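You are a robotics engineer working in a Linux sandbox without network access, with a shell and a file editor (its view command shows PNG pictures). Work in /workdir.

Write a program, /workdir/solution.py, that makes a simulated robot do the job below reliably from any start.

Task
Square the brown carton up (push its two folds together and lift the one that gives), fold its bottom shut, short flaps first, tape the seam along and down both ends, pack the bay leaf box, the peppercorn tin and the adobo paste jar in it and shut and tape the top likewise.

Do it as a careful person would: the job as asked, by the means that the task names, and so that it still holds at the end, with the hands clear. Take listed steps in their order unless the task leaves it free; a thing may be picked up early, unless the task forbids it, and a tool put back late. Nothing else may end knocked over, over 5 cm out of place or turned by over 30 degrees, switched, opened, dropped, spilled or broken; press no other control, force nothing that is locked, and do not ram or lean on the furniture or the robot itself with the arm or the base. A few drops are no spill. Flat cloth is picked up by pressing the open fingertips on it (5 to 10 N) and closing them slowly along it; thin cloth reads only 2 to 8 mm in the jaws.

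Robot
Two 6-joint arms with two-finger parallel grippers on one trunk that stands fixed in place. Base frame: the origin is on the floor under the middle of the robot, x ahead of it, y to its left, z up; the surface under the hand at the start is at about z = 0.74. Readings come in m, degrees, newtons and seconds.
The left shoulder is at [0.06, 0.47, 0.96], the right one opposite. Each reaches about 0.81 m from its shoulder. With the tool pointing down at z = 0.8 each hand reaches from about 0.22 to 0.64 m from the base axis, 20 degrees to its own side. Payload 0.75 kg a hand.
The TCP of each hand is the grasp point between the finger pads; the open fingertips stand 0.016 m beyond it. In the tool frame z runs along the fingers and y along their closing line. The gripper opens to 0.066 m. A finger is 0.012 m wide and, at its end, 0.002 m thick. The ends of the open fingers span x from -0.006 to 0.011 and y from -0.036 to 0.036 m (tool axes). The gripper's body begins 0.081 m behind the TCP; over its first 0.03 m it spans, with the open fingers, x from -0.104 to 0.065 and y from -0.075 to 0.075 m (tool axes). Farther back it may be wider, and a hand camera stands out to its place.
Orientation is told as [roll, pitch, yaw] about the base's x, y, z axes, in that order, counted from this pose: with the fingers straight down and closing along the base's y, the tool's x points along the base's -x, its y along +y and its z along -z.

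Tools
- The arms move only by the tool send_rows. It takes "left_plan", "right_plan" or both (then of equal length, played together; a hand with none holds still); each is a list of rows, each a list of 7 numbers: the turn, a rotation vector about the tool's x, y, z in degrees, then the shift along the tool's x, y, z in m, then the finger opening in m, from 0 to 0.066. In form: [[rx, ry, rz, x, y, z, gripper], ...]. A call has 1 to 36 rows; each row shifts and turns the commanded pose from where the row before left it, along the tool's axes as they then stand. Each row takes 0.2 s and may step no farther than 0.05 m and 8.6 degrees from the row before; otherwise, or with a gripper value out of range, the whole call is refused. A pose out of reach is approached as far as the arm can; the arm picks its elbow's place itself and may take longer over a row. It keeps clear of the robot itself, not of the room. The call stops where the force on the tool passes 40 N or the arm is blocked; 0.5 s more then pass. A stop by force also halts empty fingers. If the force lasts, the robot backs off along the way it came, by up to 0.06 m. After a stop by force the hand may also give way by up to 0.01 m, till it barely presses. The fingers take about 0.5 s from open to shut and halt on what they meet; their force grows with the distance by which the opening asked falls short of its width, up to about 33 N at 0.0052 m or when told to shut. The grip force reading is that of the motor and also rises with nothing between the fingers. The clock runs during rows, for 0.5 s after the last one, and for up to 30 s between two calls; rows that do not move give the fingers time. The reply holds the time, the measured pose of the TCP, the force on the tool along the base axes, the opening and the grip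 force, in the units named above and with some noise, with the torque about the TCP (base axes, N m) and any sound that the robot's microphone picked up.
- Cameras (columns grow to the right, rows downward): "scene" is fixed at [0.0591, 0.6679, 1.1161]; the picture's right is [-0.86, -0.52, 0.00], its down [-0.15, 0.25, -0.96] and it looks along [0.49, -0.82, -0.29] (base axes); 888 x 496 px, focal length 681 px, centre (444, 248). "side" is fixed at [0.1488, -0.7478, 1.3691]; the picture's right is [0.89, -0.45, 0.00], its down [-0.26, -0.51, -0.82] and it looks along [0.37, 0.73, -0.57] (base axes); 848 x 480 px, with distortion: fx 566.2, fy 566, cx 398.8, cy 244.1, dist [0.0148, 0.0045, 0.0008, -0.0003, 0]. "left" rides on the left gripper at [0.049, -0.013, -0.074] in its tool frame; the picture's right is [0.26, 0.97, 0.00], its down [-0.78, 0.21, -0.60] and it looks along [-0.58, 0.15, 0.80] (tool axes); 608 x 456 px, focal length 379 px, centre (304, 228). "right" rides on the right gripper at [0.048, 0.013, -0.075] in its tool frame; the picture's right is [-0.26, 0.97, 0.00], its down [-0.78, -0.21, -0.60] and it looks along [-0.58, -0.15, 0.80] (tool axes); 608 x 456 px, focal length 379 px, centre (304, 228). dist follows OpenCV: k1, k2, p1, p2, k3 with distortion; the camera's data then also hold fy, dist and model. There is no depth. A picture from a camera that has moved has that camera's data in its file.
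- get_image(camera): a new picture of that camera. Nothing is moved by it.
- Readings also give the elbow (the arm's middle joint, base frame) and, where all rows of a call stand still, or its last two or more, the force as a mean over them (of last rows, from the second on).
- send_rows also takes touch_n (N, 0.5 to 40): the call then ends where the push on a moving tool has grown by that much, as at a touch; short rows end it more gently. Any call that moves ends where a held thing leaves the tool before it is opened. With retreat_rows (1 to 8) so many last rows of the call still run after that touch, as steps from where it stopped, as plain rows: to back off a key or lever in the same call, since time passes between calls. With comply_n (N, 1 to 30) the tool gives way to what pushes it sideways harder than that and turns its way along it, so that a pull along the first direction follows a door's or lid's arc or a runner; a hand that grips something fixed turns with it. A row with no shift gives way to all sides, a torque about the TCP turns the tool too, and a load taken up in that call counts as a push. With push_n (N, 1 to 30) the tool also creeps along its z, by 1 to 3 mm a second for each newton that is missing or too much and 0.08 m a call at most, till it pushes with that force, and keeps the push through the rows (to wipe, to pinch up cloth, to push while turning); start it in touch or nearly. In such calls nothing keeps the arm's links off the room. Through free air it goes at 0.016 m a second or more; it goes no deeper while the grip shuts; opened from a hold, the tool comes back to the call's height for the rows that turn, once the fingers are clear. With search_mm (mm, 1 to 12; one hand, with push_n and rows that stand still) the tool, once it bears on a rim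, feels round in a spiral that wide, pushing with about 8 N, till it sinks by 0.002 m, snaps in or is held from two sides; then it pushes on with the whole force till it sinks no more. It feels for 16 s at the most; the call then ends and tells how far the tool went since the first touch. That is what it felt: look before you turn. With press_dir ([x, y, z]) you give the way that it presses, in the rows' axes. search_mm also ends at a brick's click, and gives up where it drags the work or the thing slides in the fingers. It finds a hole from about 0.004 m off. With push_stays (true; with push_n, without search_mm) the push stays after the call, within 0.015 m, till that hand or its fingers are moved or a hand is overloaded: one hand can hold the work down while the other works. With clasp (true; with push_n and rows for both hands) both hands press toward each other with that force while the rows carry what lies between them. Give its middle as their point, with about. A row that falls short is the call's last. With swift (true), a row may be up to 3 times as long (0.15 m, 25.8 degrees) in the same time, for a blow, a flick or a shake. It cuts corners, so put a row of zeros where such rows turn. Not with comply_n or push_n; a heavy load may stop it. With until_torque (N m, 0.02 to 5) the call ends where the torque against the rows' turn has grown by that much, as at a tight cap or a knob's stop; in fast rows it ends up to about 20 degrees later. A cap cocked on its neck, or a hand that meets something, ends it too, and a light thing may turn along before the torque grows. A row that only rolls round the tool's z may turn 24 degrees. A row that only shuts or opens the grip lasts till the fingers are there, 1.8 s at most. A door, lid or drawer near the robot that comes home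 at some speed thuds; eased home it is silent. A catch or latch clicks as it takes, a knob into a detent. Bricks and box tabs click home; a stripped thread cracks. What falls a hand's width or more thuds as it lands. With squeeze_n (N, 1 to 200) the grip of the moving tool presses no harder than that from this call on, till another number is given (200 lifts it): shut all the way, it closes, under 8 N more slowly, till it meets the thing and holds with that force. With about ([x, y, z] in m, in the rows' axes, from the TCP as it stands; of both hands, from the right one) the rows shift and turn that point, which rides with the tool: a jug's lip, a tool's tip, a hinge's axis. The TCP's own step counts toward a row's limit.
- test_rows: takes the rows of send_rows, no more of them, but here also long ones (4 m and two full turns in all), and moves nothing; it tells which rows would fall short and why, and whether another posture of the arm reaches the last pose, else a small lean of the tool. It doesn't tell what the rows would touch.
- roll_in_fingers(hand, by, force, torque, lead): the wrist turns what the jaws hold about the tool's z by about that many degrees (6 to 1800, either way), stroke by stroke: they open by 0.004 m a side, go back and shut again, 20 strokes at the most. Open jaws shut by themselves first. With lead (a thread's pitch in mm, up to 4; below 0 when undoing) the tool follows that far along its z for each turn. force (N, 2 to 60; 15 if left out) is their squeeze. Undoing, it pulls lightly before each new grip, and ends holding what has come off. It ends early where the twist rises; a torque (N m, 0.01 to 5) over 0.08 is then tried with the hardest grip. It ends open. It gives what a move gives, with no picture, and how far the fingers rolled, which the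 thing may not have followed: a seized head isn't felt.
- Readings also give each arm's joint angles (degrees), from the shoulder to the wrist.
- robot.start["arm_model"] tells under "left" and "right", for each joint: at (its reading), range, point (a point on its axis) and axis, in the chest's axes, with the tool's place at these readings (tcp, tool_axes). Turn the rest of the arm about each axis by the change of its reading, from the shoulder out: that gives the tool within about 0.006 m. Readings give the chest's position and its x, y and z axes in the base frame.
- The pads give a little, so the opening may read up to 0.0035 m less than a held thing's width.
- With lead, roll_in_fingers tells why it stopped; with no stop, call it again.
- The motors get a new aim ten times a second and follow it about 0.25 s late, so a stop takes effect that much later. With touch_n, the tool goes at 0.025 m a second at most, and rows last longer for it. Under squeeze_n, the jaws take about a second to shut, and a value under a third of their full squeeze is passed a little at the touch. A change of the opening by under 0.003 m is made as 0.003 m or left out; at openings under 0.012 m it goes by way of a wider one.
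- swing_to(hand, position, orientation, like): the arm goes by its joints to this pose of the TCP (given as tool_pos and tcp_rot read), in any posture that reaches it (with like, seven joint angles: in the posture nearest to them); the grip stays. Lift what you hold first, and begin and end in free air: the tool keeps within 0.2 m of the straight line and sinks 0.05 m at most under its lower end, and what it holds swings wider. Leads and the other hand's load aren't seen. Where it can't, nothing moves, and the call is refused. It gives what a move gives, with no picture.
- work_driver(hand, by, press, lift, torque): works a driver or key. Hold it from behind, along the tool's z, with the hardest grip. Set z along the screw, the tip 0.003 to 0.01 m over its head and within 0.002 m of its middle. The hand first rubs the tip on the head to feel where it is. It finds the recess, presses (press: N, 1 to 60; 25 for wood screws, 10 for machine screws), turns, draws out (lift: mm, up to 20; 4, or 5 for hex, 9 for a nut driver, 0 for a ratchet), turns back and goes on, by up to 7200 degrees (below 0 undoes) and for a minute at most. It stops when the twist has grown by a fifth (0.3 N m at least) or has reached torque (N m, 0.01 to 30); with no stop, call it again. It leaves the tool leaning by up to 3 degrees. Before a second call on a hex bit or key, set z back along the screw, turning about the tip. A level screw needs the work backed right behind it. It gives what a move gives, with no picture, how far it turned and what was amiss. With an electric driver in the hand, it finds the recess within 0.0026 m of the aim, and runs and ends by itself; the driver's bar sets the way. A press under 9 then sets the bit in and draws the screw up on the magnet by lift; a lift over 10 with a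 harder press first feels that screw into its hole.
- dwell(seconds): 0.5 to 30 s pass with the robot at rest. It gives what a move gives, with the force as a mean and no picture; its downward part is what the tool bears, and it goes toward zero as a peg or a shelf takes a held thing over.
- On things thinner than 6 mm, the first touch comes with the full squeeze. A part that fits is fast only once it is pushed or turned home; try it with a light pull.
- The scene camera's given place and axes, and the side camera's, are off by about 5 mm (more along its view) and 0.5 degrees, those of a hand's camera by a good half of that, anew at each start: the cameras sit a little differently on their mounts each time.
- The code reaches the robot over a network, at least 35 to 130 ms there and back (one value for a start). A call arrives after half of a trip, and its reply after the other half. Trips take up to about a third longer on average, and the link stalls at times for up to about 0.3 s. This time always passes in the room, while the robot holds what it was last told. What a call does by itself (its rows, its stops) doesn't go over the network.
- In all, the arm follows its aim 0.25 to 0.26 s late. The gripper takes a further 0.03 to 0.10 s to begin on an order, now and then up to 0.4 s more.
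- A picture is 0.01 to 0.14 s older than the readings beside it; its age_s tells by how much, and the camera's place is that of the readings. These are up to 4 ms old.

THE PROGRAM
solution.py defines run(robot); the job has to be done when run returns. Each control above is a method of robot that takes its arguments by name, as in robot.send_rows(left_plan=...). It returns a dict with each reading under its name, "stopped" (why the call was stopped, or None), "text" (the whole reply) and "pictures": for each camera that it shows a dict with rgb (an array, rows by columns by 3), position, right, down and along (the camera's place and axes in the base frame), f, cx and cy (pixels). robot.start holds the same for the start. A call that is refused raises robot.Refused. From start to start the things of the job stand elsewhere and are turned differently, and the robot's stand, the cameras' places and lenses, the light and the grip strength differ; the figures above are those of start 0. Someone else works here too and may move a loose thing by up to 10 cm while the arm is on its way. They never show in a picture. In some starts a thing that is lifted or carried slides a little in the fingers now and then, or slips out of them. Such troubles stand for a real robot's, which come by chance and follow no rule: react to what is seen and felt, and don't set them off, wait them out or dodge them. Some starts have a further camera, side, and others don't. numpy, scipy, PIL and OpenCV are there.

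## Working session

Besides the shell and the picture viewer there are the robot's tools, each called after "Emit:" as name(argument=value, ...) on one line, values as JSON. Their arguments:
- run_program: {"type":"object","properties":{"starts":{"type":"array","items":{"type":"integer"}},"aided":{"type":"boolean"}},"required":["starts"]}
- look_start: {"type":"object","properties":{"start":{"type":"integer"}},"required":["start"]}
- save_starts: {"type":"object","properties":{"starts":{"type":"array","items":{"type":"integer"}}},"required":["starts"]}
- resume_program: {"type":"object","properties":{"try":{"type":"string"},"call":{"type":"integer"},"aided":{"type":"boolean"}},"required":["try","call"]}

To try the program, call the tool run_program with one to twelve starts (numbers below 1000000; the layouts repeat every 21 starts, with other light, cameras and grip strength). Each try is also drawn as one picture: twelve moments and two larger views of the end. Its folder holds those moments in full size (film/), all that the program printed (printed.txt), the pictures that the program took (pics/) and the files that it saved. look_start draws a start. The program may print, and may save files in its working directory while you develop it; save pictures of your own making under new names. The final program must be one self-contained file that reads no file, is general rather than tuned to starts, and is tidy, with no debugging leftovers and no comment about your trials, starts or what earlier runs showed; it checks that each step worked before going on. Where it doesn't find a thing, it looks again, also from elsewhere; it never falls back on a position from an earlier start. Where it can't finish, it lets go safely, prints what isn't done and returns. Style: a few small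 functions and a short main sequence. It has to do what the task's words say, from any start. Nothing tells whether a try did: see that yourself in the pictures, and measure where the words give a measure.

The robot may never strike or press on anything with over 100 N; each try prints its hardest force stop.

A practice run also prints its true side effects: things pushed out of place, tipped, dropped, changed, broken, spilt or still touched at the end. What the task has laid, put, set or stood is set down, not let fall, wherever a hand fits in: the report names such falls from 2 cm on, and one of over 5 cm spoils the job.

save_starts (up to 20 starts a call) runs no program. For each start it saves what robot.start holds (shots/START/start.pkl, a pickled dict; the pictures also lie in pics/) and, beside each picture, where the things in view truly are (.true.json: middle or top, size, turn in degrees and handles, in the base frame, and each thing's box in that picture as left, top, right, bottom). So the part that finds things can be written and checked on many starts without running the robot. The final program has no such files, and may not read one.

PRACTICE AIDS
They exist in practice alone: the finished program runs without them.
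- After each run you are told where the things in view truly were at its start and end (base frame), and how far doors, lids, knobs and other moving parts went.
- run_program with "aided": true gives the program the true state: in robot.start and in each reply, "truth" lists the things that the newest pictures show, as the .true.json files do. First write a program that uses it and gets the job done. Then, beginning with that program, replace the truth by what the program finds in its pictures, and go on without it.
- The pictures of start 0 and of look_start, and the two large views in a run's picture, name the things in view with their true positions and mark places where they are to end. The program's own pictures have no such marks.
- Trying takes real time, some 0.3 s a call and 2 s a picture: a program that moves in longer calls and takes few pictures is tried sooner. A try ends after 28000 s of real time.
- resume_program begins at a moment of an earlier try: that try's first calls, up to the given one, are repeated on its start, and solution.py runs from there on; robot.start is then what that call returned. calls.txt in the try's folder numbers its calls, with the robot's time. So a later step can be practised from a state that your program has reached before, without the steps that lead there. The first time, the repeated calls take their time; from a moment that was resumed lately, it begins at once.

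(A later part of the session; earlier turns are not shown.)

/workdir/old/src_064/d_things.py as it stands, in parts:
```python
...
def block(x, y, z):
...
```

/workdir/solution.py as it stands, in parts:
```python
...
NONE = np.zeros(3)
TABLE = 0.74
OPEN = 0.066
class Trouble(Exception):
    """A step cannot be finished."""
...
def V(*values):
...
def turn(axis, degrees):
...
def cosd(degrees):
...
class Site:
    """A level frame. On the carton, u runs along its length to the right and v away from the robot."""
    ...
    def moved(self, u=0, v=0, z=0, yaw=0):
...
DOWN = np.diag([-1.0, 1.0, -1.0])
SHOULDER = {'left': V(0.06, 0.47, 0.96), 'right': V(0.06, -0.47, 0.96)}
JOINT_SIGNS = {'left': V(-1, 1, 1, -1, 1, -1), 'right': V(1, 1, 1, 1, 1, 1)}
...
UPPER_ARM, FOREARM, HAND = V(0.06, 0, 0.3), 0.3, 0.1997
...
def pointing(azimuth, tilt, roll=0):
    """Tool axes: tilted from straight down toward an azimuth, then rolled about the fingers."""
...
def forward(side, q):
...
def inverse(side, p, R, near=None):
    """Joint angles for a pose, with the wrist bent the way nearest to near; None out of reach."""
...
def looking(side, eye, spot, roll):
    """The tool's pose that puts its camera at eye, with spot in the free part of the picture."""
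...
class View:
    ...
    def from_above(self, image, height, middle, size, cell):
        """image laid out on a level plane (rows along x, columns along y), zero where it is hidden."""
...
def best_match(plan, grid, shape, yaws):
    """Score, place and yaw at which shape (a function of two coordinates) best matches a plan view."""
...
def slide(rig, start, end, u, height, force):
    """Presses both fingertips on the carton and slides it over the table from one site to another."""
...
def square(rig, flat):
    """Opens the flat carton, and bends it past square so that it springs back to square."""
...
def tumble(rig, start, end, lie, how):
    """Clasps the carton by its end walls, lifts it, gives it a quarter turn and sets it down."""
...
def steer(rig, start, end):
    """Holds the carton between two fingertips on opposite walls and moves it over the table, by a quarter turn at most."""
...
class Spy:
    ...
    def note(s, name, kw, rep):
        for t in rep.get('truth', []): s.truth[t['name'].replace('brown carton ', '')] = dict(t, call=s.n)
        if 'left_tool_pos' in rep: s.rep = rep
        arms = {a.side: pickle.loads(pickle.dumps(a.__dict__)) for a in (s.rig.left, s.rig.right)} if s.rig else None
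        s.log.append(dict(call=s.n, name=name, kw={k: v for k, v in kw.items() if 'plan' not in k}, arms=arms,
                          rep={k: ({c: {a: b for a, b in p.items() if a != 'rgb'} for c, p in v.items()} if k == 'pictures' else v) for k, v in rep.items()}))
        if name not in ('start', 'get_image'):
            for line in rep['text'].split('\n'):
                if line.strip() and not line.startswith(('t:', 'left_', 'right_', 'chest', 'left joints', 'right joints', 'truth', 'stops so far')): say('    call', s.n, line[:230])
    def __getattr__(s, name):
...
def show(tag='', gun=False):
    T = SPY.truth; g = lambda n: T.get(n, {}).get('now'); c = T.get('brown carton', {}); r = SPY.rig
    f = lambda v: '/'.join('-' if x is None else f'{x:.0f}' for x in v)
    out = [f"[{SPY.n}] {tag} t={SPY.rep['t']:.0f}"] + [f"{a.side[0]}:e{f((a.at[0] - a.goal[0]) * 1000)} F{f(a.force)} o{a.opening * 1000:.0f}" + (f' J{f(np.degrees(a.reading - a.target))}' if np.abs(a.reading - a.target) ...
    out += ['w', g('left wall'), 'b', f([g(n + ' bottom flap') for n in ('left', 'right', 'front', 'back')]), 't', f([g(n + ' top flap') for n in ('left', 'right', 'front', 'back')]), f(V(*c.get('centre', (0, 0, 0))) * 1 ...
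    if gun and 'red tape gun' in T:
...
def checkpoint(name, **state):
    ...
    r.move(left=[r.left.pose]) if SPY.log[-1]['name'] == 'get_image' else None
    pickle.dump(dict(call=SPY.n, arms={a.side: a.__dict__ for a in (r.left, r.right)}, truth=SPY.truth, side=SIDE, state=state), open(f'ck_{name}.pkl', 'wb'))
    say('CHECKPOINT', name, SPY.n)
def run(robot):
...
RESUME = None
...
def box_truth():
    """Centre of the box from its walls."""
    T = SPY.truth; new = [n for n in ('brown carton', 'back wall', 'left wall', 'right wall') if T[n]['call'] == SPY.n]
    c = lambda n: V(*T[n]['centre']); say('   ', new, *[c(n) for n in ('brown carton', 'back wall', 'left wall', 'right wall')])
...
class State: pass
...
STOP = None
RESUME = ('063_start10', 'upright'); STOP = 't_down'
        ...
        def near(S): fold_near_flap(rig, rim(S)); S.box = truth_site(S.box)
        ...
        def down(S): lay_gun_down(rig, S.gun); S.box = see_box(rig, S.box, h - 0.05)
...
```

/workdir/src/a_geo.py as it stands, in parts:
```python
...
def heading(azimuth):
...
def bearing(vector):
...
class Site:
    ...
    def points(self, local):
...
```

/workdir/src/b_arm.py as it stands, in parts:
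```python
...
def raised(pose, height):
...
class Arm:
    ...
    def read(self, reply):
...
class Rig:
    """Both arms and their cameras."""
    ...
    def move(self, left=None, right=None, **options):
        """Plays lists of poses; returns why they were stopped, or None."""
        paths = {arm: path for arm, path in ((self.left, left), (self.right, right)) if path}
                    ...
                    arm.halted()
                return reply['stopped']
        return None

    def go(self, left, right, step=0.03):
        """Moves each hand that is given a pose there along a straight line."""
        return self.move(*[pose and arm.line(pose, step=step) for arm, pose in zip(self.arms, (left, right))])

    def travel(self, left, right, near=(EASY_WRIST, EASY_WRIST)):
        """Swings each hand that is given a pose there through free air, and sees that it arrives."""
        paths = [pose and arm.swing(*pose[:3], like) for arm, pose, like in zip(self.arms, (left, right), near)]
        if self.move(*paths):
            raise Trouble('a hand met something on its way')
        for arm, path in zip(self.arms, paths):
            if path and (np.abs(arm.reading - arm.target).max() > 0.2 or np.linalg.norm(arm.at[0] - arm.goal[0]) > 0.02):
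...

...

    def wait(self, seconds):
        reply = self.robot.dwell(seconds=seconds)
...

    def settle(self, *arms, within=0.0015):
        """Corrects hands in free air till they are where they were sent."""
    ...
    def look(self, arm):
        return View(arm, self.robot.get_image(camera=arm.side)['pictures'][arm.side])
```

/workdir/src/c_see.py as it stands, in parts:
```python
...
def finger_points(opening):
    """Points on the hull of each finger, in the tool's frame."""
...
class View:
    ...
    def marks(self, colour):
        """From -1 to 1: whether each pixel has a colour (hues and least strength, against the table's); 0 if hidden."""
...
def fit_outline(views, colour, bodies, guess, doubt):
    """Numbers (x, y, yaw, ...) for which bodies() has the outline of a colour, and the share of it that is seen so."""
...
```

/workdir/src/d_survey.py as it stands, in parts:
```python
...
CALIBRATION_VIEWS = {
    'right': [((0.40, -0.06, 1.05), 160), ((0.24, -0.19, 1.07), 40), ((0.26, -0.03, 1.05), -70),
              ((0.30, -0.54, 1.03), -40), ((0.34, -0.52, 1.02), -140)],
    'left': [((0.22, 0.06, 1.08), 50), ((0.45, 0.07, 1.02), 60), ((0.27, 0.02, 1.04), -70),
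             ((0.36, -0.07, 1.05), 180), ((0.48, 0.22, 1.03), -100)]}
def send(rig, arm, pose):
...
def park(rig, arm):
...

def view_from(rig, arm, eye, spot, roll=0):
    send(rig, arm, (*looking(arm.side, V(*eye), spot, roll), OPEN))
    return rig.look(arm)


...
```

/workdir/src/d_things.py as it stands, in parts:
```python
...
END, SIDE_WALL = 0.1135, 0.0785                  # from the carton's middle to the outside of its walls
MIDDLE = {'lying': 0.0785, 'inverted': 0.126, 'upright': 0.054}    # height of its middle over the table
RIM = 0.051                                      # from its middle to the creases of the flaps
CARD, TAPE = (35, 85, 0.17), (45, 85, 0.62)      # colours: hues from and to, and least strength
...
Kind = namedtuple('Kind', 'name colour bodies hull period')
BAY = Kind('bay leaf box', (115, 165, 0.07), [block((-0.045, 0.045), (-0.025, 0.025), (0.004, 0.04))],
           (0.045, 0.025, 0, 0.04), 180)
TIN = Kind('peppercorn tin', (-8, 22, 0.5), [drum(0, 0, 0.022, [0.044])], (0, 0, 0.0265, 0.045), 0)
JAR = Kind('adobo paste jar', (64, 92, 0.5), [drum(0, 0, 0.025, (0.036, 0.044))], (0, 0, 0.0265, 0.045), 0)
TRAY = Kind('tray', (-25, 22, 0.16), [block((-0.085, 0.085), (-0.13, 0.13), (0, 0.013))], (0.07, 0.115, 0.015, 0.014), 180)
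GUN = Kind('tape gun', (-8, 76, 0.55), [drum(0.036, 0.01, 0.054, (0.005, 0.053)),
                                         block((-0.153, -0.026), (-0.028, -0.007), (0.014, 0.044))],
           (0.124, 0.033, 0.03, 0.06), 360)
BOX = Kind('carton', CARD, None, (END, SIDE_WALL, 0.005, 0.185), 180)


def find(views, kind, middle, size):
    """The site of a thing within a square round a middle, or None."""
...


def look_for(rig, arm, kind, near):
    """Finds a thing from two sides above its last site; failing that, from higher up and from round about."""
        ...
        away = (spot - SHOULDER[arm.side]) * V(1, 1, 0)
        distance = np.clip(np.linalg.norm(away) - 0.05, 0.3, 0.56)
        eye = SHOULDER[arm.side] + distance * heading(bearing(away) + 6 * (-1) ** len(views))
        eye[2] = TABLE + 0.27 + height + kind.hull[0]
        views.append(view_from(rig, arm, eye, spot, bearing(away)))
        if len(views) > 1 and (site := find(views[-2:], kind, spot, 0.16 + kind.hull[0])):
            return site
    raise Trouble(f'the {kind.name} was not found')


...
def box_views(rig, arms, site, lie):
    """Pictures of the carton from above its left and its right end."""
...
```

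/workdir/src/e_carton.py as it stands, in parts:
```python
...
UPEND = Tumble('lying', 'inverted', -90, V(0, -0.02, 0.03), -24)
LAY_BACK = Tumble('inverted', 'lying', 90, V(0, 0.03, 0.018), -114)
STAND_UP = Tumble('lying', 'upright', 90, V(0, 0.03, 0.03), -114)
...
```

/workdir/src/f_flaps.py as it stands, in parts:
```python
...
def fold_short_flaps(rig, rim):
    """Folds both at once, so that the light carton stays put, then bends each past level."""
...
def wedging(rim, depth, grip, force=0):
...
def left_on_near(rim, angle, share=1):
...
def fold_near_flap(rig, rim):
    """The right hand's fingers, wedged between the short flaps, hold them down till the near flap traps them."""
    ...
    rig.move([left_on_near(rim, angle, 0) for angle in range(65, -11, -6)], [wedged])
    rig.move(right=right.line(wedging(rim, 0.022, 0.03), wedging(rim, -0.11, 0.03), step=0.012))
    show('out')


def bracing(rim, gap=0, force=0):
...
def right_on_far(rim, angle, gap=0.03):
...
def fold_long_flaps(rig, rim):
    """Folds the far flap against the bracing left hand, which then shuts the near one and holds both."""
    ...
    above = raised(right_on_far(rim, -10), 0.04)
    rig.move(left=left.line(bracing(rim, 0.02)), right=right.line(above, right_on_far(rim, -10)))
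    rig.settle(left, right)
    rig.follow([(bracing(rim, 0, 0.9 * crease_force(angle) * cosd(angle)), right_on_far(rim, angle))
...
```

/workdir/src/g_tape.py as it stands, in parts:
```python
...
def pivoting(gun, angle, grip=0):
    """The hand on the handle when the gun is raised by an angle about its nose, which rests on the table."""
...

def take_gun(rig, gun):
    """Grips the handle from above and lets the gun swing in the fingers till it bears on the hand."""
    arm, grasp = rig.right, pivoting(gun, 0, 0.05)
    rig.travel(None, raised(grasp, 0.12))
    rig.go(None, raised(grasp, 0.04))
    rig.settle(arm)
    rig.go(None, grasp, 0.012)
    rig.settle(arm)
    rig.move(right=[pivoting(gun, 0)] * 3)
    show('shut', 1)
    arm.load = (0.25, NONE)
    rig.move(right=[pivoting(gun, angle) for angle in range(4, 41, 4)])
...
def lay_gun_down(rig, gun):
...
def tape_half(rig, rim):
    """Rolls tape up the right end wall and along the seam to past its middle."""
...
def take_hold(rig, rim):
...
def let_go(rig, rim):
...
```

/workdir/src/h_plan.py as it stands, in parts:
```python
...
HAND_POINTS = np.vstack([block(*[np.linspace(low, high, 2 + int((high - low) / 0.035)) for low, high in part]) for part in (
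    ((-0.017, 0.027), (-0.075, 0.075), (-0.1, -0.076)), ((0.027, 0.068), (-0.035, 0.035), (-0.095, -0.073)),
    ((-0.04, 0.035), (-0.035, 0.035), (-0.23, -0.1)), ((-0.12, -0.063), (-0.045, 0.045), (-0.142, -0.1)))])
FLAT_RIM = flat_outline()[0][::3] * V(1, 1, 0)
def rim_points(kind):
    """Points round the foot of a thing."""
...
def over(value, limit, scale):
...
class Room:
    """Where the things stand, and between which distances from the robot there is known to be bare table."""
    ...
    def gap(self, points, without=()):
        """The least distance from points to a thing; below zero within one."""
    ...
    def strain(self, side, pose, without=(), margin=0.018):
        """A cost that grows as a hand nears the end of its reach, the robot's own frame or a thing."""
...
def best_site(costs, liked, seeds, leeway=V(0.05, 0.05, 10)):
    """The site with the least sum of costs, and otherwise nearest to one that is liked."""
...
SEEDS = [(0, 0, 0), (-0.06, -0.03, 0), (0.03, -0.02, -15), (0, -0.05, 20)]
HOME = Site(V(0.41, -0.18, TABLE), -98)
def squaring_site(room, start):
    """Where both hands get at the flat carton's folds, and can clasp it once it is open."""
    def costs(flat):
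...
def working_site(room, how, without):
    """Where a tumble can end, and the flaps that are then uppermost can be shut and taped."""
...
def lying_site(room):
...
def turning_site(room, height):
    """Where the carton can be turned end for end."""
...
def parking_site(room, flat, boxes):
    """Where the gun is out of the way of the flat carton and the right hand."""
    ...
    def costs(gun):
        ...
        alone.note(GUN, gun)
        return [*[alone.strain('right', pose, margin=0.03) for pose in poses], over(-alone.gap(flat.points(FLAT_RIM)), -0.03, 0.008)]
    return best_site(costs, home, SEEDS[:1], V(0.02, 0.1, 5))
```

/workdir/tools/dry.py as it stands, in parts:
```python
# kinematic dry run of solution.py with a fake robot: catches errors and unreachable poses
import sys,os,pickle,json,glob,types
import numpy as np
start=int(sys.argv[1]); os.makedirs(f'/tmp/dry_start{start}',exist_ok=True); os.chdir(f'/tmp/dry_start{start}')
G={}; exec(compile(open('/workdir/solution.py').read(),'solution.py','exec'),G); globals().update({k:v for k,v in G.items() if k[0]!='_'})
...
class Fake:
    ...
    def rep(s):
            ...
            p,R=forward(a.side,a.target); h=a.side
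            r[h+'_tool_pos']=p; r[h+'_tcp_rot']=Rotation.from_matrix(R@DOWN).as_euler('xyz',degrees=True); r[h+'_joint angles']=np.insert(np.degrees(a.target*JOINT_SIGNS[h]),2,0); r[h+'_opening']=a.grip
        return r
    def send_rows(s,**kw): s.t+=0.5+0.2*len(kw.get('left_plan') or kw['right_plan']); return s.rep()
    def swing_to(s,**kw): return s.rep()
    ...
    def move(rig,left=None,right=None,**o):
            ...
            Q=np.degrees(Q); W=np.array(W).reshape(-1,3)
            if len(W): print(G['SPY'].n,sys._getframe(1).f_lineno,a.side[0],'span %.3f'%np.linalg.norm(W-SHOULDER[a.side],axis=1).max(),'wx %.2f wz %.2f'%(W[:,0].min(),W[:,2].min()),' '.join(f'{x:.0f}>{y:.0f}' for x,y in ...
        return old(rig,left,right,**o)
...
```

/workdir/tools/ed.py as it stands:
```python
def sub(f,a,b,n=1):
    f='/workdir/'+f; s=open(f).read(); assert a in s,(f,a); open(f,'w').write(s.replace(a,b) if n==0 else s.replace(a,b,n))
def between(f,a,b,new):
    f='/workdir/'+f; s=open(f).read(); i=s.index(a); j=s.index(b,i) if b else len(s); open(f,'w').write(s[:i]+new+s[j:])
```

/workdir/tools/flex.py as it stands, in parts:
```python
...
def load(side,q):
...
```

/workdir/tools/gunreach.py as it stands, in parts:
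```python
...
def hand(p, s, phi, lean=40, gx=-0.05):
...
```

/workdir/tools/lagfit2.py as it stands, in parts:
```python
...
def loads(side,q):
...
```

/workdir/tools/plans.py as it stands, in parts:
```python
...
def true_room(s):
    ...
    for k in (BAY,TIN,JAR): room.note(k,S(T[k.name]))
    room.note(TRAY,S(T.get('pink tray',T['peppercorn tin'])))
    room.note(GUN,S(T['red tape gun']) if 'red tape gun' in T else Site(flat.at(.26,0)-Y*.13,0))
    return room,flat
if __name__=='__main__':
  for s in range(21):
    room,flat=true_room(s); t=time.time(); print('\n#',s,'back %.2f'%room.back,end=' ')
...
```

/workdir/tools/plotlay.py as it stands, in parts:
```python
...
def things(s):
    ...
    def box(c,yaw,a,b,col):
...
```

View /workdir/view/a.png

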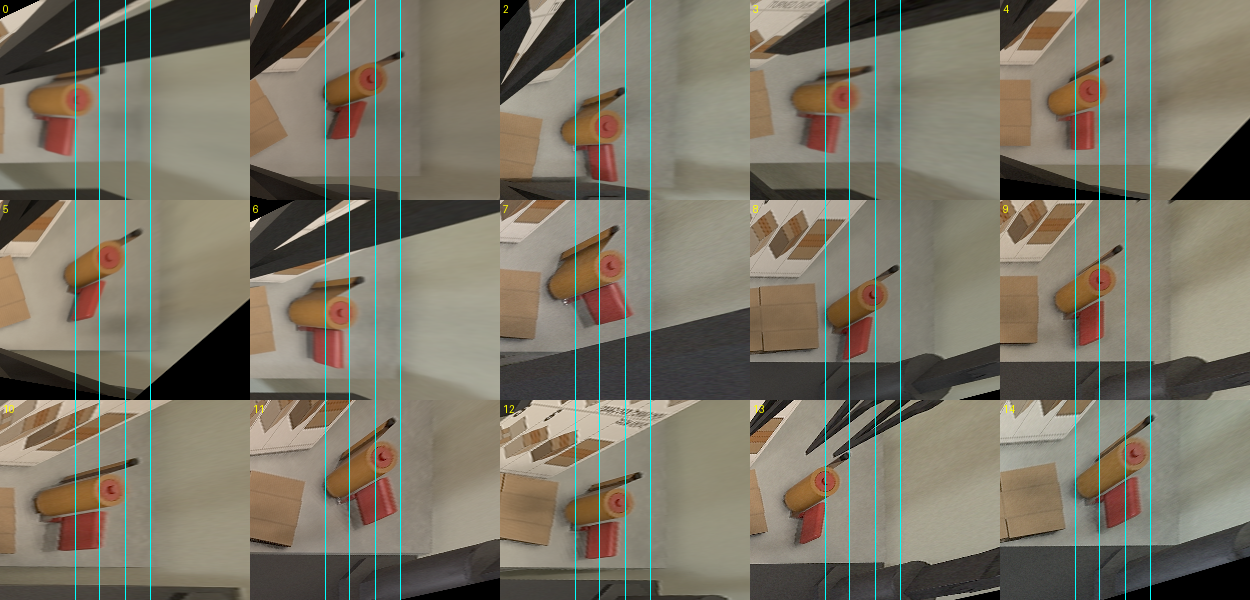

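```bash
cd /workdir && python3 - <<'E'
exec(open('/workdir/tools/ed.py').read())
sub('src/b_arm.py','"""Plays lists of poses; returns why they were stopped, or None."""','"""Plays lists of poses."""')
sub('src/b_arm.py',"""                return reply['stopped']
        return None
""","""                raise Trouble(reply['stopped'])
""")
sub('src/b_arm.py',"        return self.move(*[pose and","        self.move(*[pose and")
sub('src/b_arm.py',"""        if self.move(*paths):
            raise Trouble('a hand met something on its way')
""","""        self.move(*paths)
""")
sub('src/b_arm.py',"    def wait(self","""    def one(self, arm, path, **options):
        self.move(**{arm.side: path}, **options)

    def wait(self""")
between('src/d_things.py','def find(','def look_for','''def refit(views, kind, rough):
    """The site near a rough one at which a thing's outline is seen, or None."""
    site = lambda x: Site(V(x[0], x[1], TABLE), x[2])
    x, share = fit_outline(views, kind.colour, lambda x: [site(x).points(body) for body in kind.bodies],
                           (*rough.place[:2], rough.yaw), (0.02, 0.02, 15 * (kind.period > 0)))
    told(kind, site(x), f'share {share:.2f} views {len(views)}')
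    return site(x) if share > 0.35 else None


def find(views, kind, middle, size):
    """The rough site of a thing within a square round a middle, or None."""
    height = TABLE + np.vstack(kind.bodies)[:, 2].max()
    plans, grids = zip(*[view.from_above(view.marks(kind.colour), height, middle, size, 0.004) for view in views])
    plan = sum(plans) / np.maximum(1, sum(np.abs(plan) for plan in plans))
    score, rough = best_match(plan, grids[0], kind.bodies, range(-180, kind.period - 179, 10), 0.012)
    say('      found', kind.name, '%.2f' % score) if score < 0.45 else None
    return rough if score > 0.2 else None


''')
sub('src/d_things.py',"""        if len(views) > 1 and (site := find(views[-2:], kind, spot, 0.16 + kind.hull[0])):
            return site
    raise Trouble(f'the {kind.name} was not found')
""","""        rough = len(views) > 1 and find(views[-2:], kind, spot, 0.16 + kind.hull[0])
        if rough and (site := refit(views[-2:], kind, rough)):
            return site
    raise Trouble(f'the {kind.name} was not found')


def hover_over(rig, arm, kind, site, pose):
    \"\"\"Brings the hand to a pose over a thing, and sees from there that the thing is still where it was.\"\"\"
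    send(rig, arm, pose)
    seen = refit([rig.look(arm)], kind, site)
    if not seen or not seen.near(site, 0.015, 10):
        raise Trouble(f'the {kind.name} has moved')
    return seen
""")
sub('src/d_things.py',"BOX = Kind(","""FLAT = Kind('flat carton', CARD, [block((-0.184, 0.184), (-0.125, 0.125), (0.001, 0.01))], (0.185, 0.127, 0, 0.013), 180)
BOX = Kind(""")
sub('src/d_survey.py',"    send(rig, arm, (*looking(arm.side, V(*eye), spot, roll), OPEN))","    send(rig, arm, (*looking(arm.side, V(*eye), spot, roll), OPEN))")
between('src/g_tape.py','def take_gun','    rig.go(None, raised(grasp, 0.04))','''def take_gun(rig, gun):
    """Grips the handle from above and lets the gun swing in the fingers till it bears on the hand."""
    arm = rig.right
    gun = hover_over(rig, arm, GUN, gun, raised(pivoting(gun, 0, OPEN), 0.11))
    grasp = pivoting(gun, 0, 0.05)
''')
sub('src/g_tape.py',"""    rig.move(right=[pivoting(gun, 0)] * 3)
    show('shut', 1)
""","""    rig.move(right=[pivoting(gun, 0)] * 3, squeeze_n=200)
    show('shut', 1)
    if not 0.017 < arm.opening < 0.028:
        raise Trouble('the tape gun is not in the fingers')
""")
sub('src/h_plan.py',"        return [*[alone.strain('right', pose, margin=0.03) for pose in poses], over(-alone.gap(flat.points(FLAT_RIM)), -0.03, 0.008)]",
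"""        return [*[alone.strain('right', pose, margin=0.022) for pose in poses], over(home.place[1] - gun.place[1], 0.19, 0.005),
                over(-alone.gap(flat.points(FLAT_RIM)), -0.03, 0.008)]""")
sub('src/h_plan.py',"return best_site(costs, home, SEEDS[:1], V(0.02, 0.1, 5))","return best_site(costs, home, [(0, 0, 0), (0, -0.18, 0)], V(0.02, 0.1, 5))")
open('/workdir/src/i_pack.py','w').write('''

# ---------------------------------------------------------------- packing

# The fingers tilt along the thing's azimuth and grip it off its middle by along; lean and veer help them to reach.
Grasp = namedtuple('Grasp', 'side azimuth tilt along lean veer', defaults=(0, 0))
PACKING_TILT = 27
SLOTS = {BAY.name: (-1, 1), TIN.name: (1, 1), JAR.name: (1, -1)}      # corners of the carton


def grasping(kind, item, grasp, grip=OPEN):
    way = heading(grasp.azimuth)
    axes = turn(way, grasp.lean) @ pointing(grasp.azimuth + grasp.veer, grasp.tilt)
    return item.at(0, 0, kind.hull[3] - 0.009) + way * grasp.along, axes, grip, NONE


def grasp_cost(room, kind, item, grasp, lift):
    pose, without = grasping(kind, item, grasp), (kind, TRAY)
    if any(inverse(grasp.side, *stage[:2]) is None for stage in (pose, raised(pose, lift))):
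        return 1000
    return max(room.strain(grasp.side, stage, without, 0.013) for stage in (pose, raised(pose, lift)))


def packing_grasp(room, kind, item):
    """The cost of the best grasp with which the right hand can put a thing into the carton, and that grasp."""
    radial = bearing(item.place - SHOULDER['right'])
    azimuths = (item.yaw, item.yaw + 180) if kind.period else radial + np.arange(-60, 61, 15)
    grasps = [Grasp('right', azimuth, PACKING_TILT, 0.02 * (kind is BAY)) for azimuth in azimuths]
    return min((grasp_cost(room, kind, item, grasp, 0.2) + 1 - cosd(grasp.azimuth - radial), grasp) for grasp in grasps)


def fetching_grasp(room, kind, item):
    """Likewise for any grasp of either hand that will do to bring the thing nearer."""
    grasps = []
    for side, tilt, lean in itertools.product(SHOULDER, (5, 20, 30, 40, 48), (0, -7, 7, -14, 14)):
        if kind.period:
            ways = itertools.product((item.yaw, item.yaw + 180), (0, -0.025, 0.025), (0, -10, 10))
        else:
            ways = [(bearing(item.place - SHOULDER[side]) + turned, 0, 0) for turned in range(-90, 91, 15)]
        grasps += [Grasp(side, azimuth, tilt, along, lean, veer) for azimuth, along, veer in ways]
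    unease = lambda grasp: np.sum((V(*grasp[2:]) / V(45, 0.03, 10, 10)) ** 2)
    return min((grasp_cost(room, kind, item, grasp, 0.07) + unease(grasp), grasp) for grasp in grasps)


def halfway(room, kind, grasp):
    """A free spot where the right hand can take a thing over, and how the holding hand sets it down there."""
    tray, choices = room.site(TRAY), []
    for x, y, yaw in itertools.product(np.arange(room.front + 0.045, room.back - 0.03, 0.015), np.arange(-0.01, 0.19, 0.015), (35, 55, 75, 95)):
        item = Site(V(x, y, TABLE), yaw)
        foot = item.points(rim_points(kind))
        on_tray = np.all(np.abs((foot - tray.place) @ tray.axes)[:, :2] < V(0.069, 0.114))
        cost = over(-room.gap(foot, (kind, TRAY) if on_tray else (kind,)), -0.02, 0.005)
        if cost < 6 and np.linalg.norm(item.place[:2] - SHOULDER['right'][:2]) < 0.67:
            cost += grasp_cost(room, kind, item, Grasp('right', yaw, PACKING_TILT, 0.02 * (kind is BAY)), 0.2)
            for azimuth in (yaw, yaw - 180) if kind.period else (yaw - 40, yaw - 130):
                way = Grasp(grasp.side, azimuth, grasp.tilt, grasp.along)
                choices.append((cost + grasp_cost(room, kind, item, way, 0.07) + ((y - 0.07) / 0.1) ** 2, len(choices), item, way))
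    if not choices:
        raise Trouble(f'there is no free spot for the {kind.name}')
    say('    halfway', '%.1f' % min(choices)[0], min(choices)[2].place[:2], min(choices)[3])
    return min(choices)[2:]


def check_held(arm, kind):
    if not 0.042 < arm.opening < 0.058:
        raise Trouble(f'the {kind.name} is not in the fingers')


def pick(rig, arm, kind, item, grasp, lift):
    item = hover_over(rig, arm, kind, item, raised(grasping(kind, item, grasp), 0.07))
    pose = grasping(kind, item, grasp)
    rig.one(arm, arm.line(raised(pose, 0.035)))
    rig.settle(arm)
    rig.one(arm, arm.line(pose, step=0.008))
    rig.settle(arm)
    rig.one(arm, [(*pose[:2], 0, NONE)] * 6, squeeze_n=9 if kind is BAY else 16)
    show('gripped', kind)
    check_held(arm, kind)
    rig.one(arm, arm.line(raised(arm.pose, 0.03), raised(arm.pose, lift), step=0.018))
    show('lifted', kind)
    check_held(arm, kind)


def put_down(rig, arm, kind, item, grasp):
    pose = grasping(kind, item, grasp, 0)
    send(rig, arm, raised(pose, 0.07))
    rig.one(arm, arm.line(raised(pose, 0.02), step=0.02))
    rig.settle(arm)
    rig.one(arm, arm.line(raised(pose, -0.002), step=0.005))
    show('put', kind)
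    rig.one(arm, [(None, None, OPEN)] and arm.line(*[(None, None, OPEN)] * 4, raised((*pose[:2], OPEN), 0.08), step=0.015))
    show('let go', kind)


def put_in(rig, kind, box):
    """Lowers a thing between the open flaps, moves it over to its corner and lets go of it on the floor."""
    arm, (end, side) = rig.right, SLOTS[kind.name]
    axes = box.axes @ pointing(90 * side, PACKING_TILT)
    at = lambda u, v, z, lean=0: (box.at(end * u, side * v, kind.hull[3] - 0.005 + z), turn(box.v, -end * lean) @ axes)
    way_in = [at(0, 0.018, 0.155), at(0, 0.041, 0.135), at(0, 0.042, 0.06), at(0.04, 0.042, 0.025, 9)]
    rig.travel(None, (*at(0, 0.018, 0.2), 0))
    rig.settle(arm)
    rig.move(right=arm.line(*way_in, step=0.012))
    rig.settle(arm)
    show('in', kind)
    rig.move(right=arm.line(at(0.04, 0.042, 0.003, 9), step=0.005))
    show('floor', kind)
    check_held(arm, kind)
    rig.move(right=arm.line(*[(None, None, 0.062)] * 4, at(0.04, 0.042, 0.04, 9), *way_in[2::-1], at(0, 0.018, 0.21), step=0.012))
    show('packed', kind)
''')
sub('src/i_pack.py',"[(None, None, OPEN)] and ","")
open('/workdir/src/k_job.py','w').write('''

# ---------------------------------------------------------------- the job

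STANDING, SHORT_IN, NEAR_IN, AJAR, SHUT = (0, 0, 0, 0), (66, 66, 0, 0), (87, 87, 45, 0), (87, 87, 50, 50), (90, 90, 90, 90)


class Job:
    """The steps of the job. Each looks first, and can be begun again after trouble."""

    def __init__(self, rig):
        self.rig = rig
        self.lie, self.flaps, self.bottom_shut, self.packed = 'flat', STANDING, False, []

    @property
    def rim(self):
        return self.box.moved(z=MIDDLE[self.lie] + RIM)

    def survey(self):
        rig = self.rig
        self.flat, views = calibrate(rig)
        foot = self.flat.points(FLAT_RIM)[:, 0]
        room = self.room = Room(min(0.29, foot.min()), foot.max() + 0.02)
        behind = V(foot.max() + 0.02, HOME.place[1], TABLE)
        room.back = max(room.back, bare_depth(view_from(rig, rig.right, behind + V(-0.17, 0, 0.42), behind), behind))
        say('    front %.3f back %.3f (%.3f)' % (room.front, room.back, behind[0]))
        for arm, kind, side in ((rig.right, GUN, V(0.45, -0.57, TABLE)), (rig.left, TRAY, V(0.48, 0.15, TABLE))):
            room.note(kind, look_for(rig, arm, kind, find(views, kind, side, 0.3) or Site(side, 0)))
        for kind in (BAY, TIN, JAR):
            room.note(kind, look_for(rig, rig.left, kind, find(views, kind, room.site(TRAY).place, 0.15) or room.site(TRAY)))
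        park(rig, rig.left)
        self.gun_home = room.site(GUN)

    def plan(self):
        room = self.room
        self.squaring, self.lying = squaring_site(room, self.flat), lying_site(room)
        self.working = {'inverted': working_site(room, UPEND, [GUN]), 'upright': working_site(room, STAND_UP, [GUN, BAY, TIN, JAR])}
        early = [(self.squaring, UPEND, False), (self.working['inverted'], UPEND, True)]
        late = [(self.lying, STAND_UP, False), (self.working['upright'], STAND_UP, True)]
        self.parking = parking_site(room, self.squaring, early + late)
        if not parking_site(room, self.squaring, early).near(room.site(GUN), 0.012, 5):
            self.fetch_gun()
            self.lay_gun(self.parking)

    def fetch_gun(self):
        take_gun(self.rig, self.room.note(GUN, look_for(self.rig, self.rig.right, GUN, self.room.site(GUN))))

    def lay_gun(self, site):
        lay_gun_down(self.rig, self.room.note(GUN, site))

    def see(self, *states, arms=None):
        """Finds the carton again, and tells in which of several states its flaps are."""
        for _ in range(3):
            self.views = box_views(self.rig, arms or self.rig.arms, self.box, self.lie)
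            fits = [(*fit_box(self.views, self.box, self.lie, flaps, not self.bottom_shut), flaps) for flaps in states or [self.flaps]]
            site, self.skew, angles, share, flaps = max(fits, key=lambda fit: fit[3])
            told(BOX, site, f'skew {self.skew:.1f} flaps {angles.round()} shares {[round(float(fit[3]), 2) for fit in fits]}')
            settled, self.box = site.near(self.box, 0.04, 20), site
            if share > 0.45 and settled:
                self.flaps = flaps
                return flaps
        raise Trouble('the carton is not seen as it should be')

    def bring(self, goal, distance=0.015, degrees=6):
        for _ in range(3):
            if self.box.near(goal, distance, degrees):
                return
            lift = MIDDLE[self.lie] + RIM - 0.025
            steer(self.rig, self.box.moved(z=lift), goal.moved(z=lift))
            self.box = goal
            self.see()
        raise Trouble('the carton could not be moved to its place')

    def square_up(self):
        rig = self.rig
        for tries in range(4):
            self.flat = look_for(rig, rig.right, FLAT, self.flat.moved(u=0.075)).moved(u=-0.075)
            if self.flat.near(self.squaring, 0.006 + 0.003 * tries, 2 + tries):
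                break
            slide(rig, self.flat, self.squaring, 0.075, 0.009, 12)
            self.flat = self.squaring
        self.box, self.lie = square(rig, self.flat), 'lying'
        self.see()

    def turn_over(self, how):
        goal = self.working.get(how.after, self.lying)
        tumble(self.rig, self.box, goal, how)
        self.box, self.lie, self.flaps = goal, how.after, STANDING
        self.see()

    def shut(self):
        """Leaves the left hand holding the long flaps down."""
        rig = self.rig
        self.bring(self.working[self.lie])
        if self.flaps == STANDING:
            fold_short_flaps(rig, self.rim)
            if self.see(SHORT_IN, STANDING) != SHORT_IN:
                raise Trouble('the short flaps did not stay folded')
        if self.flaps == SHORT_IN:
            fold_near_flap(rig, self.rim)
            if self.see(NEAR_IN, SHORT_IN) != NEAR_IN:
                raise Trouble('the near flap did not stay folded')
        fold_long_flaps(rig, self.rim)
        if self.see(SHUT, AJAR, arms=[rig.right]) != SHUT:
            raise Trouble('the long flaps are not shut')

    def tape_end(self, first, last=False):
        """Tapes the right half of the seam and the end wall below it."""
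        rig = self.rig
        if not first:
            take_hold(rig, self.rim)
        self.fetch_gun()
        tape_half(rig, self.rim)
        let_go(rig, self.rim)
        self.lay_gun(self.gun_home if last else self.parking)
        self.see(SHUT, AJAR)
        say('    tape gaps', tape_gaps(self.views, self.rim))

    def turn_round(self):
        middle, goal = turning_site(self.room, MIDDLE[self.lie] + RIM - 0.025), self.working[self.lie]
        for site in (Site(middle.place, -130), Site(middle.place, -220), goal.moved(yaw=-180)):
            self.bring(site, 0.02, 8)
        self.box = self.box.moved(yaw=180)
        self.bottom_shut = self.bottom_shut

    def pack_one(self):
        rig, room = self.rig, self.room
        room.note(BOX, self.box)
        waiting = [kind for kind in (BAY, TIN, JAR) if kind.name not in self.packed]
        kind = next((kind for kind in waiting if fetching_grasp(room, kind, room.site(kind))[0] < 8), waiting[-1])
        for _ in range(4):
            cost, grasp = packing_grasp(room, kind, room.site(kind))
            arm = rig.right if cost < 3 else getattr(rig, fetching_grasp(room, kind, room.site(kind))[1].side)
            park(rig, rig.left if arm is rig.right else rig.right)
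            item = room.note(kind, look_for(rig, arm, kind, room.site(kind)))
            cost, grasp = packing_grasp(room, kind, item)
            say('    packing grasp', kind.name, '%.1f' % cost, grasp)
            if cost < 4 and arm is rig.right:
                pick(rig, arm, kind, item, grasp, 0.2)
                put_in(rig, kind, self.box)
                self.packed.append(kind.name)
                del room.things[kind.name]
                self.see()
                return
            cost, grasp = fetching_grasp(room, kind, item)
            say('    fetching grasp', kind.name, '%.1f' % cost, grasp)
            if grasp.side == arm.side:
                spot, way = halfway(room, kind, grasp)
                pick(rig, arm, kind, item, grasp, 0.07)
                put_down(rig, arm, kind, room.note(kind, spot), way)
        raise Trouble(f'the {kind.name} could not be brought to the carton')
''')
sub('src/k_job.py',"        self.bottom_shut = self.bottom_shut\n","")
sub('src/k_job.py',"        self.box, self.lie, self.flaps = goal, how.after, STANDING\n","        self.box, self.lie, self.flaps, self.bottom_shut = goal, how.after, STANDING, how is not UPEND\n")
sub('src/f_flaps.py',"""    rig.move(left=left.line(bracing(rim, 0.02)), right=right.line(above, right_on_far(rim, -10)))
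""","""    rig.travel(raised(bracing(rim, 0.04), 0.13), raised(above, 0.04))
    rig.move(left=left.line(bracing(rim, 0.03), bracing(rim, 0.02)), right=right.line(above, right_on_far(rim, -10)))
""")
sub('src/f_flaps.py',"""    rig.move(right=right.line(wedging(rim, 0.022, 0.03), wedging(rim, -0.11, 0.03), step=0.012))
""","""    rig.move(left.line(raised(left_on_near(rim, -30), 0.08), step=0.012),
             right.line(wedging(rim, 0.022, 0.03), wedging(rim, -0.11, 0.03), step=0.012))
""")
E
cat > dev/h2.py <<'E'
import os, pickle, time, traceback, io
np.set_printoptions(precision=3, suppress=True, linewidth=170)
DRY = False
LOG = open('log.txt', 'w')
def say(*a): print(*a, file=LOG, flush=True)
class Spy:
    def __init__(s, robot, first=0):
        s.robot = robot; s.start = robot.start; s.Refused = robot.Refused; s.n = first; s.log = []; s.truth = {}; s.rig = None; s.rep = robot.start; s.note('start', {}, robot.start)
    def note(s, name, kw, rep):
        for t in rep.get('truth', []):
            n = t['name'].replace('brown carton ', ''); old = s.truth.get(n)
            if old and 'centre' in t and n in ('bay leaf box', 'peppercorn tin', 'adobo paste jar', 'pink tray', 'leaflet', 'red tape gun', 'brown carton') and name == 'get_image' or old and n in ('pink tray', 'leaflet'):
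                if np.linalg.norm(V(*t['centre']) - old['centre']) > 0.004: say('    MOVED', n, old['centre'], t['centre'], old['yaw'], t['yaw'], 'calls', old['call'], s.n)
            s.truth[n] = dict(t, call=s.n)
        if 'left_tool_pos' in rep: s.rep = rep
        arms = {a.side: pickle.loads(pickle.dumps(a.__dict__)) for a in (s.rig.left, s.rig.right)} if s.rig else None
        s.log.append(dict(call=s.n, name=name, kw={k: v for k, v in kw.items() if 'plan' not in k}, arms=arms,
                          rep={k: ({c: {a: b for a, b in p.items() if a != 'rgb'} for c, p in v.items()} if k == 'pictures' else v) for k, v in rep.items()}))
        if name not in ('start', 'get_image'):
            for line in rep['text'].split('\n'):
                if line.strip() and not line.startswith(('t:', 'left_', 'right_', 'chest', 'left joints', 'right joints', 'truth', 'stops so far')): say('    call', s.n, line[:230])
    def __getattr__(s, name):
        def call(**kw):
            rep = getattr(s.robot, name)(**kw); s.n += 1; s.note(name, kw, rep); return rep
        return call
NAMES = {'tray': 'pink tray', 'tape gun': 'red tape gun', 'flat carton': 'brown carton'}
def told(kind, site, text):
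    T = SPY.truth; out = ['      saw', kind.name, site.place[:2], '%.1f' % site.yaw]
    if kind is BOX and 'left wall' in T and 'right wall' in T:
        a, b = V(*T['left wall']['centre']), V(*T['right wall']['centre']); t = dict(centre=(a + b) / 2, yaw=bearing(b - a), call=min(T['left wall']['call'], T['right wall']['call']))
        text += ' w %.1f' % T['left wall']['now']
    else: t = T.get(NAMES.get(kind.name, kind.name))
    if t:
        c = V(*t['centre']) + (heading(t['yaw']) * 0.075 if kind is FLAT else 0)
        out += ['err', ((site.place - c)[:2] * 1000).round().astype(int), '%.1f' % ((site.yaw - t['yaw'] + 90) % 180 - 90) if kind.period else '', 'old' if t['call'] < SPY.n - 4 else '']
    say(*out, text)
def show(tag='', thing=None):
    T = SPY.truth; g = lambda n: T.get(n, {}).get('now'); c = T.get('brown carton', {}); r = SPY.rig
    f = lambda v: '/'.join('-' if x is None else f'{x:.0f}' for x in v)
    out = [f"[{SPY.n}] {tag} t={SPY.rep['t']:.0f}"] + [f"{a.side[0]}:e{f((a.at[0] - a.goal[0]) * 1000)} F{f(a.force)} o{a.opening * 1000:.0f}" + (f' J{f(np.degrees(a.reading - a.target))}' if np.abs(a.reading - a.target).max() > 0.1 else '') for a in (r.left, r.right)]
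    if T: out += ['w', g('left wall'), 'b', f([g(n + ' bottom flap') for n in ('left', 'right', 'front', 'back')]), 't', f([g(n + ' top flap') for n in ('left', 'right', 'front', 'back')]), f(V(*c.get('centre', (0, 0, 0))) * 1000), f([c.get('yaw'), c.get('tilt')])]
    t = T.get('red tape gun' if thing == 1 else thing.name) if thing else None
    if t:
        arm = min(r.arms, key=lambda a: np.linalg.norm(a.at[0] - t['centre'])); p, R = arm.at
        out += ['|', f(V(*t['centre']) * 1000), f([t['yaw'], t['tilt']]), 'in hand', f(R.T @ (V(*t['centre']) - p) * 1000), 'old' if t['call'] != SPY.n else '']
    say(*out)
def pack_state(x):
    if isinstance(x, Site): return ('@site', x.place, x.yaw)
    if isinstance(x, Room): return ('@room', x.front, x.back, {n: pack_state(s) for n, (k, s) in x.things.items()})
    if isinstance(x, dict): return {k: pack_state(v) for k, v in x.items() if k not in ('rig', 'views')}
    return x
def unpack_state(x):
    if isinstance(x, tuple) and x and isinstance(x[0], str) and x[0] == '@site': return Site(*x[1:])
    if isinstance(x, tuple) and x and isinstance(x[0], str) and x[0] == '@room':
        r = Room(*x[1:3]); [r.note(k, unpack_state(x[3][k.name])) for k in (BAY, TIN, JAR, TRAY, GUN, BOX) if k.name in x[3]]; return r
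    if isinstance(x, dict): return {k: unpack_state(v) for k, v in x.items()}
    return x
def checkpoint(name, job):
    r = SPY.rig
    r.wait(0.5) if SPY.log[-1]['name'] == 'get_image' else None
    pickle.dump(dict(call=SPY.n, arms={a.side: a.__dict__ for a in r.arms}, truth=SPY.truth, state=pack_state(job.__dict__)), open(f'ck_{name}.pkl', 'wb'))
    say('CHECKPOINT', name, SPY.n)
def run(robot):
    global SPY
    here = os.getcwd().split('start')[-1]
    ck = pickle.load(open(f'/workdir/runs/{RESUME[0]}_start{here}/ck_{RESUME[1]}.pkl', 'rb')) if RESUME else None
    SPY = Spy(robot, ck['call'] if ck else 0); rig = SPY.rig = Rig(SPY); job = SPY.job = Job(rig)
    if ck:
        SPY.truth = {**ck['truth'], **SPY.truth}; job.__dict__.update(unpack_state(ck['state']))
        for a in rig.arms: a.__dict__.update(ck['arms'][a.side])
    face = lambda p: [(p + 'shut', job.shut), (p + 'tape1', lambda: job.tape_end(True)), (p + 'spin', job.turn_round), (p + 'tape2', lambda: job.tape_end(False, p == 't_'))]
    todo = [('survey', job.survey), ('plan', job.plan), ('square', job.square_up), ('upend', lambda: job.turn_over(UPEND)), *face('b_'),
            ('back', lambda: job.turn_over(LAY_BACK)), ('stand', lambda: job.turn_over(STAND_UP)), *[(f'pack{i}', job.pack_one) for i in (1, 2, 3)], *face('t_')]
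    names = [n for n, _ in todo]
    try:
        for name, step in todo[names.index(RESUME[1]) + 1 if RESUME else 0:]:
            step(); checkpoint(name, job)
            if name == STOP: break
    except Exception: say('FAILED', *[l for l in traceback.format_exc().split('\n') if 'File' in l or 'Error' in l or 'Trouble' in l][-6:], sep='\n')
    finally: pickle.dump(SPY.log, open('log.pkl', 'wb'))
E
cat > mk.sh <<'E'
#!/bin/sh
# mk.sh [RESUME_RUN RESUME_NAME] with STOP from the environment
cd /workdir; { cat src/[a-x]_*.py dev/h2.py; if [ -n "$1" ]; then echo "RESUME = ('$1', '$2')"; else echo "RESUME = None"; fi; echo "STOP = '$STOP'"; } > solution.py; python3 -c "import ast;ast.parse(open('solution.py').read())"
E
cat > tools/dry2.py <<'E'
# kinematic dry run of the whole job with vision stubbed: unreachable poses, tight spans, near misses of swings
import sys,os,pickle,types,traceback
exec(open('/workdir/tools/plans.py').read().split("if __name__=='__main__':\n  for")[0])
os.makedirs('/tmp/dry',exist_ok=True); os.chdir('/tmp/dry')
VERB=len(sys.argv)>2; NOTES=[]
say=(lambda *a: print(*a) if str(a[0]).startswith(('    half','    pack','    fetch')) else None) if VERB else (lambda *a:None)
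show=told=lambda *a:None
class Fake:
    Refused=Exception
    def __init__(s): s.start=pickle.load(open('/workdir/shots/0/start.pkl','rb')); s.t=0; s.n=0
    def rep(s):
        r=dict(s.start,stopped=None,text='',t=s.t,pictures={},heard='rip'); s.n+=1
        for a in rig.arms:
            p,R=forward(a.side,a.target); h=a.side
            r[h+'_tool_pos']=p; r[h+'_tcp_rot']=Rotation.from_matrix(R@DOWN).as_euler('xyz',degrees=True); r[h+'_joint angles']=np.insert(np.degrees(a.target*JOINT_SIGNS[h]),2,0); r[h+'_opening']=a.grip or (0.05 if STEP.startswith('pack') else 0.022)
        return r
    def send_rows(s,**kw): s.t+=0.5+0.2*len(kw.get('left_plan') or kw['right_plan']); return s.rep()
    def dwell(s,seconds): return s.rep()
Rig.look=lambda s,a: types.SimpleNamespace(arm=a)
def calibrate(rig):
    park(rig, rig.left); view_from(rig, rig.right, (0.3, -.24, 1.17), V(.42,-.24,TABLE), 90)
    for arm in (rig.right, rig.left):
        for eye, roll in CALIBRATION_VIEWS[arm.side]: view_from(rig, arm, eye, FLAT0.at(.07,0), roll)
        park(rig, arm)
    return FLAT0,[]
def find(views,kind,middle,size):
    if kind is FLAT: return job.flat.moved(u=.075)
    return job.room.site(kind) if kind.name in job.room.things else ROOM.site(kind)
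refit=lambda views,kind,rough: rough
bare_depth=lambda v,m: ROOM.back
fit_box=lambda views,site,lie,flaps,both:(site,0,V(*flaps),1 if flaps!=AJAR else .5)
tape_gaps=lambda *a:[0,0]
oldmove=Rig.move
def move(rig,left=None,right=None,**o):
    fr=sys._getframe(1); travel=fr.f_code.co_name=='travel'
    while fr.f_code.co_name in('travel','go','one','send','view_from','park','follow','settle','hover_over'): fr=fr.f_back
    where=f'{STEP}:{fr.f_code.co_name}:{fr.f_lineno}'; clouds=[]
    for a,path in ((rig.left,left),(rig.right,right)):
        if not path: clouds.append([a.goal[0]+np.vstack([HAND_POINTS,*finger_points(a.grip)])@a.goal[1].T]); continue
        q=a.target; Q=[q]; W=[]; C=[]
        for k in path:
            q1=inverse(a.side,k[0],k[1],q)
            if q1 is None: print('   unreachable',where,a.side,k[0],'span',np.linalg.norm(k[0]-k[1][:,2]*HAND-SHOULDER[a.side]).round(3)); break
            q=q1; Q.append(q); W.append(k[0]-k[1][:,2]*HAND); C.append(k[0]+np.vstack([HAND_POINTS,*finger_points(k[2])])@k[1].T)
        clouds.append(C)
        if not W: continue
        Q=np.degrees(Q); W=np.array(W); span=np.linalg.norm(W-SHOULDER[a.side],axis=1); n=[]
        if span.max()>.583: n.append('span %.3f'%span.max())
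        if span.min()<.19: n.append('span %.3f'%span.min())
        if W[:,0].min()<.135 and W[W[:,0].argmin(),2]<1.03: n.append('wrist %s'%W[W[:,0].argmin()].round(2))
        if np.abs(np.diff(Q,axis=0)).max()>15: n.append('jump %.0f'%np.abs(np.diff(Q,axis=0)).max())
        if not travel and np.abs(Q[:,4]).min()<12: n.append('j5 %.0f'%np.abs(Q[:,4]).min())
        if hasattr(job,'room'):
            r=Room(0,0); r.things={k:v for k,v in job.room.things.items() if k!='carton' and not (k=='tape gun' and 'gun' in fr.f_code.co_name) and not(STEP.startswith('pack') and fr.f_code.co_name in('pick','put_down','put_in') and k in('tray',fr.f_locals['kind'].name))}
            if travel and job.lie!='flat':
                top={'lying':.157,'inverted':.177,'upright':.105}[job.lie]+(0 if job.lie=='lying' or job.flaps==SHUT else .076)
                r.note(BOX._replace(hull=(END,.127 if job.lie=='lying' else SIDE_WALL,0,top)),job.box)
            for k,v in r.things.items():
                one=Room(0,0); one.things={k:v}; g=one.gap(np.vstack(C))
                if g<(.015 if travel else .006): n.append('%s %.0f'%(k,g*1000))
        if n: NOTES.append(f'{where} {a.side[0]} '+' '.join(n))
    if all(clouds):
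        g=min(np.linalg.norm(clouds[0][min(i,len(clouds[0])-1)][::3,None]-clouds[1][min(i,len(clouds[1])-1)][::3],axis=2).min() for i in range(0,max(map(len,clouds)),2))
        if g<.03: NOTES.append(f'{where} hands %.0f'%(g*1000))
    return oldmove(rig,left,right,**o)
Rig.move=move
seen=set()
for s in eval(sys.argv[1]):
    ROOM,FLAT0=true_room(s); robot=Fake(); rig=Rig(robot); job=Job(rig); NOTES.clear()
    face = lambda p: [(p + 'shut', job.shut), (p + 'tape1', lambda: job.tape_end(True)), (p + 'spin', job.turn_round), (p + 'tape2', lambda: job.tape_end(False, p == 't_'))]
    todo = [('survey', job.survey), ('plan', job.plan), ('square', job.square_up), ('upend', lambda: job.turn_over(UPEND)), *face('b_'),
            ('back', lambda: job.turn_over(LAY_BACK)), ('stand', lambda: job.turn_over(STAND_UP)), *[(f'pack{i}', job.pack_one) for i in (1, 2, 3)], *face('t_')]
    try:
        for STEP,f in todo: f()
    except Exception as e: print('FAILED',STEP,[l.strip()[-45:] for l in traceback.format_exc().split('\n') if 'File' in l][-3:],e)
    new=[n for n in dict.fromkeys(NOTES) if n not in seen]; seen|=set(new)
    print('#',s,'t %.0f calls %d'%(robot.t,robot.n),'; '.join(new))
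E
python3 tools/dry2.py [10] v
```

```text
FAILED survey [' "/workdir/src/b_arm.py", line 150, in travel', 'e "/workdir/src/b_arm.py", line 104, in swing', 'le "/workdir/src/b_arm.py", line 54, in solve'] the left hand cannot reach [0.551 0.32  0.995]
# 10 t 60 calls 17 survey:survey:25 r span 0.591; survey:look_for:52 r span 0.585
```

```bash
cd /workdir && python3 - <<'E'
exec(open('/workdir/tools/ed.py').read())
between('src/d_things.py',"        distance = np.clip(np.linalg.norm(away) - 0.05","        views.append(view_from(rig, arm, eye, spot, bearing(away)))","""        rise = 0.05 + height + min(kind.hull[0], 0.15)
        distance = min(max(np.linalg.norm(away) - 0.05, 0.3), math.sqrt(0.555 ** 2 - (rise + 0.13) ** 2))
        eye = SHOULDER[arm.side] + distance * heading(bearing(away) + 6 * (-1) ** len(views)) + Z * rise
""")
sub('src/k_job.py',"""        behind = V(foot.max() + 0.02, HOME.place[1], TABLE)
        room.back = max(room.back, bare_depth(view_from(rig, rig.right, behind + V(-0.17, 0, 0.42), behind), behind))
        say('    front %.3f back %.3f (%.3f)' % (room.front, room.back, behind[0]))
""","""        if room.back < 0.57:
            behind = V(room.back, HOME.place[1], TABLE)
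            room.back = max(room.back, bare_depth(view_from(rig, rig.right, behind + V(-0.17, 0, 0.42), behind), behind))
        say('    front %.3f back %.3f (%.3f)' % (room.front, room.back, foot.max() + 0.02))
""")
E
python3 tools/dry2.py [10] v
```

```text
FAILED survey [' "/workdir/src/b_arm.py", line 150, in travel', 'e "/workdir/src/b_arm.py", line 104, in swing', 'le "/workdir/src/b_arm.py", line 54, in solve'] the left hand cannot reach [0.551 0.32  0.995]
# 10 t 60 calls 17 survey:survey:26 r span 0.591; survey:look_for:52 r span 0.585
```

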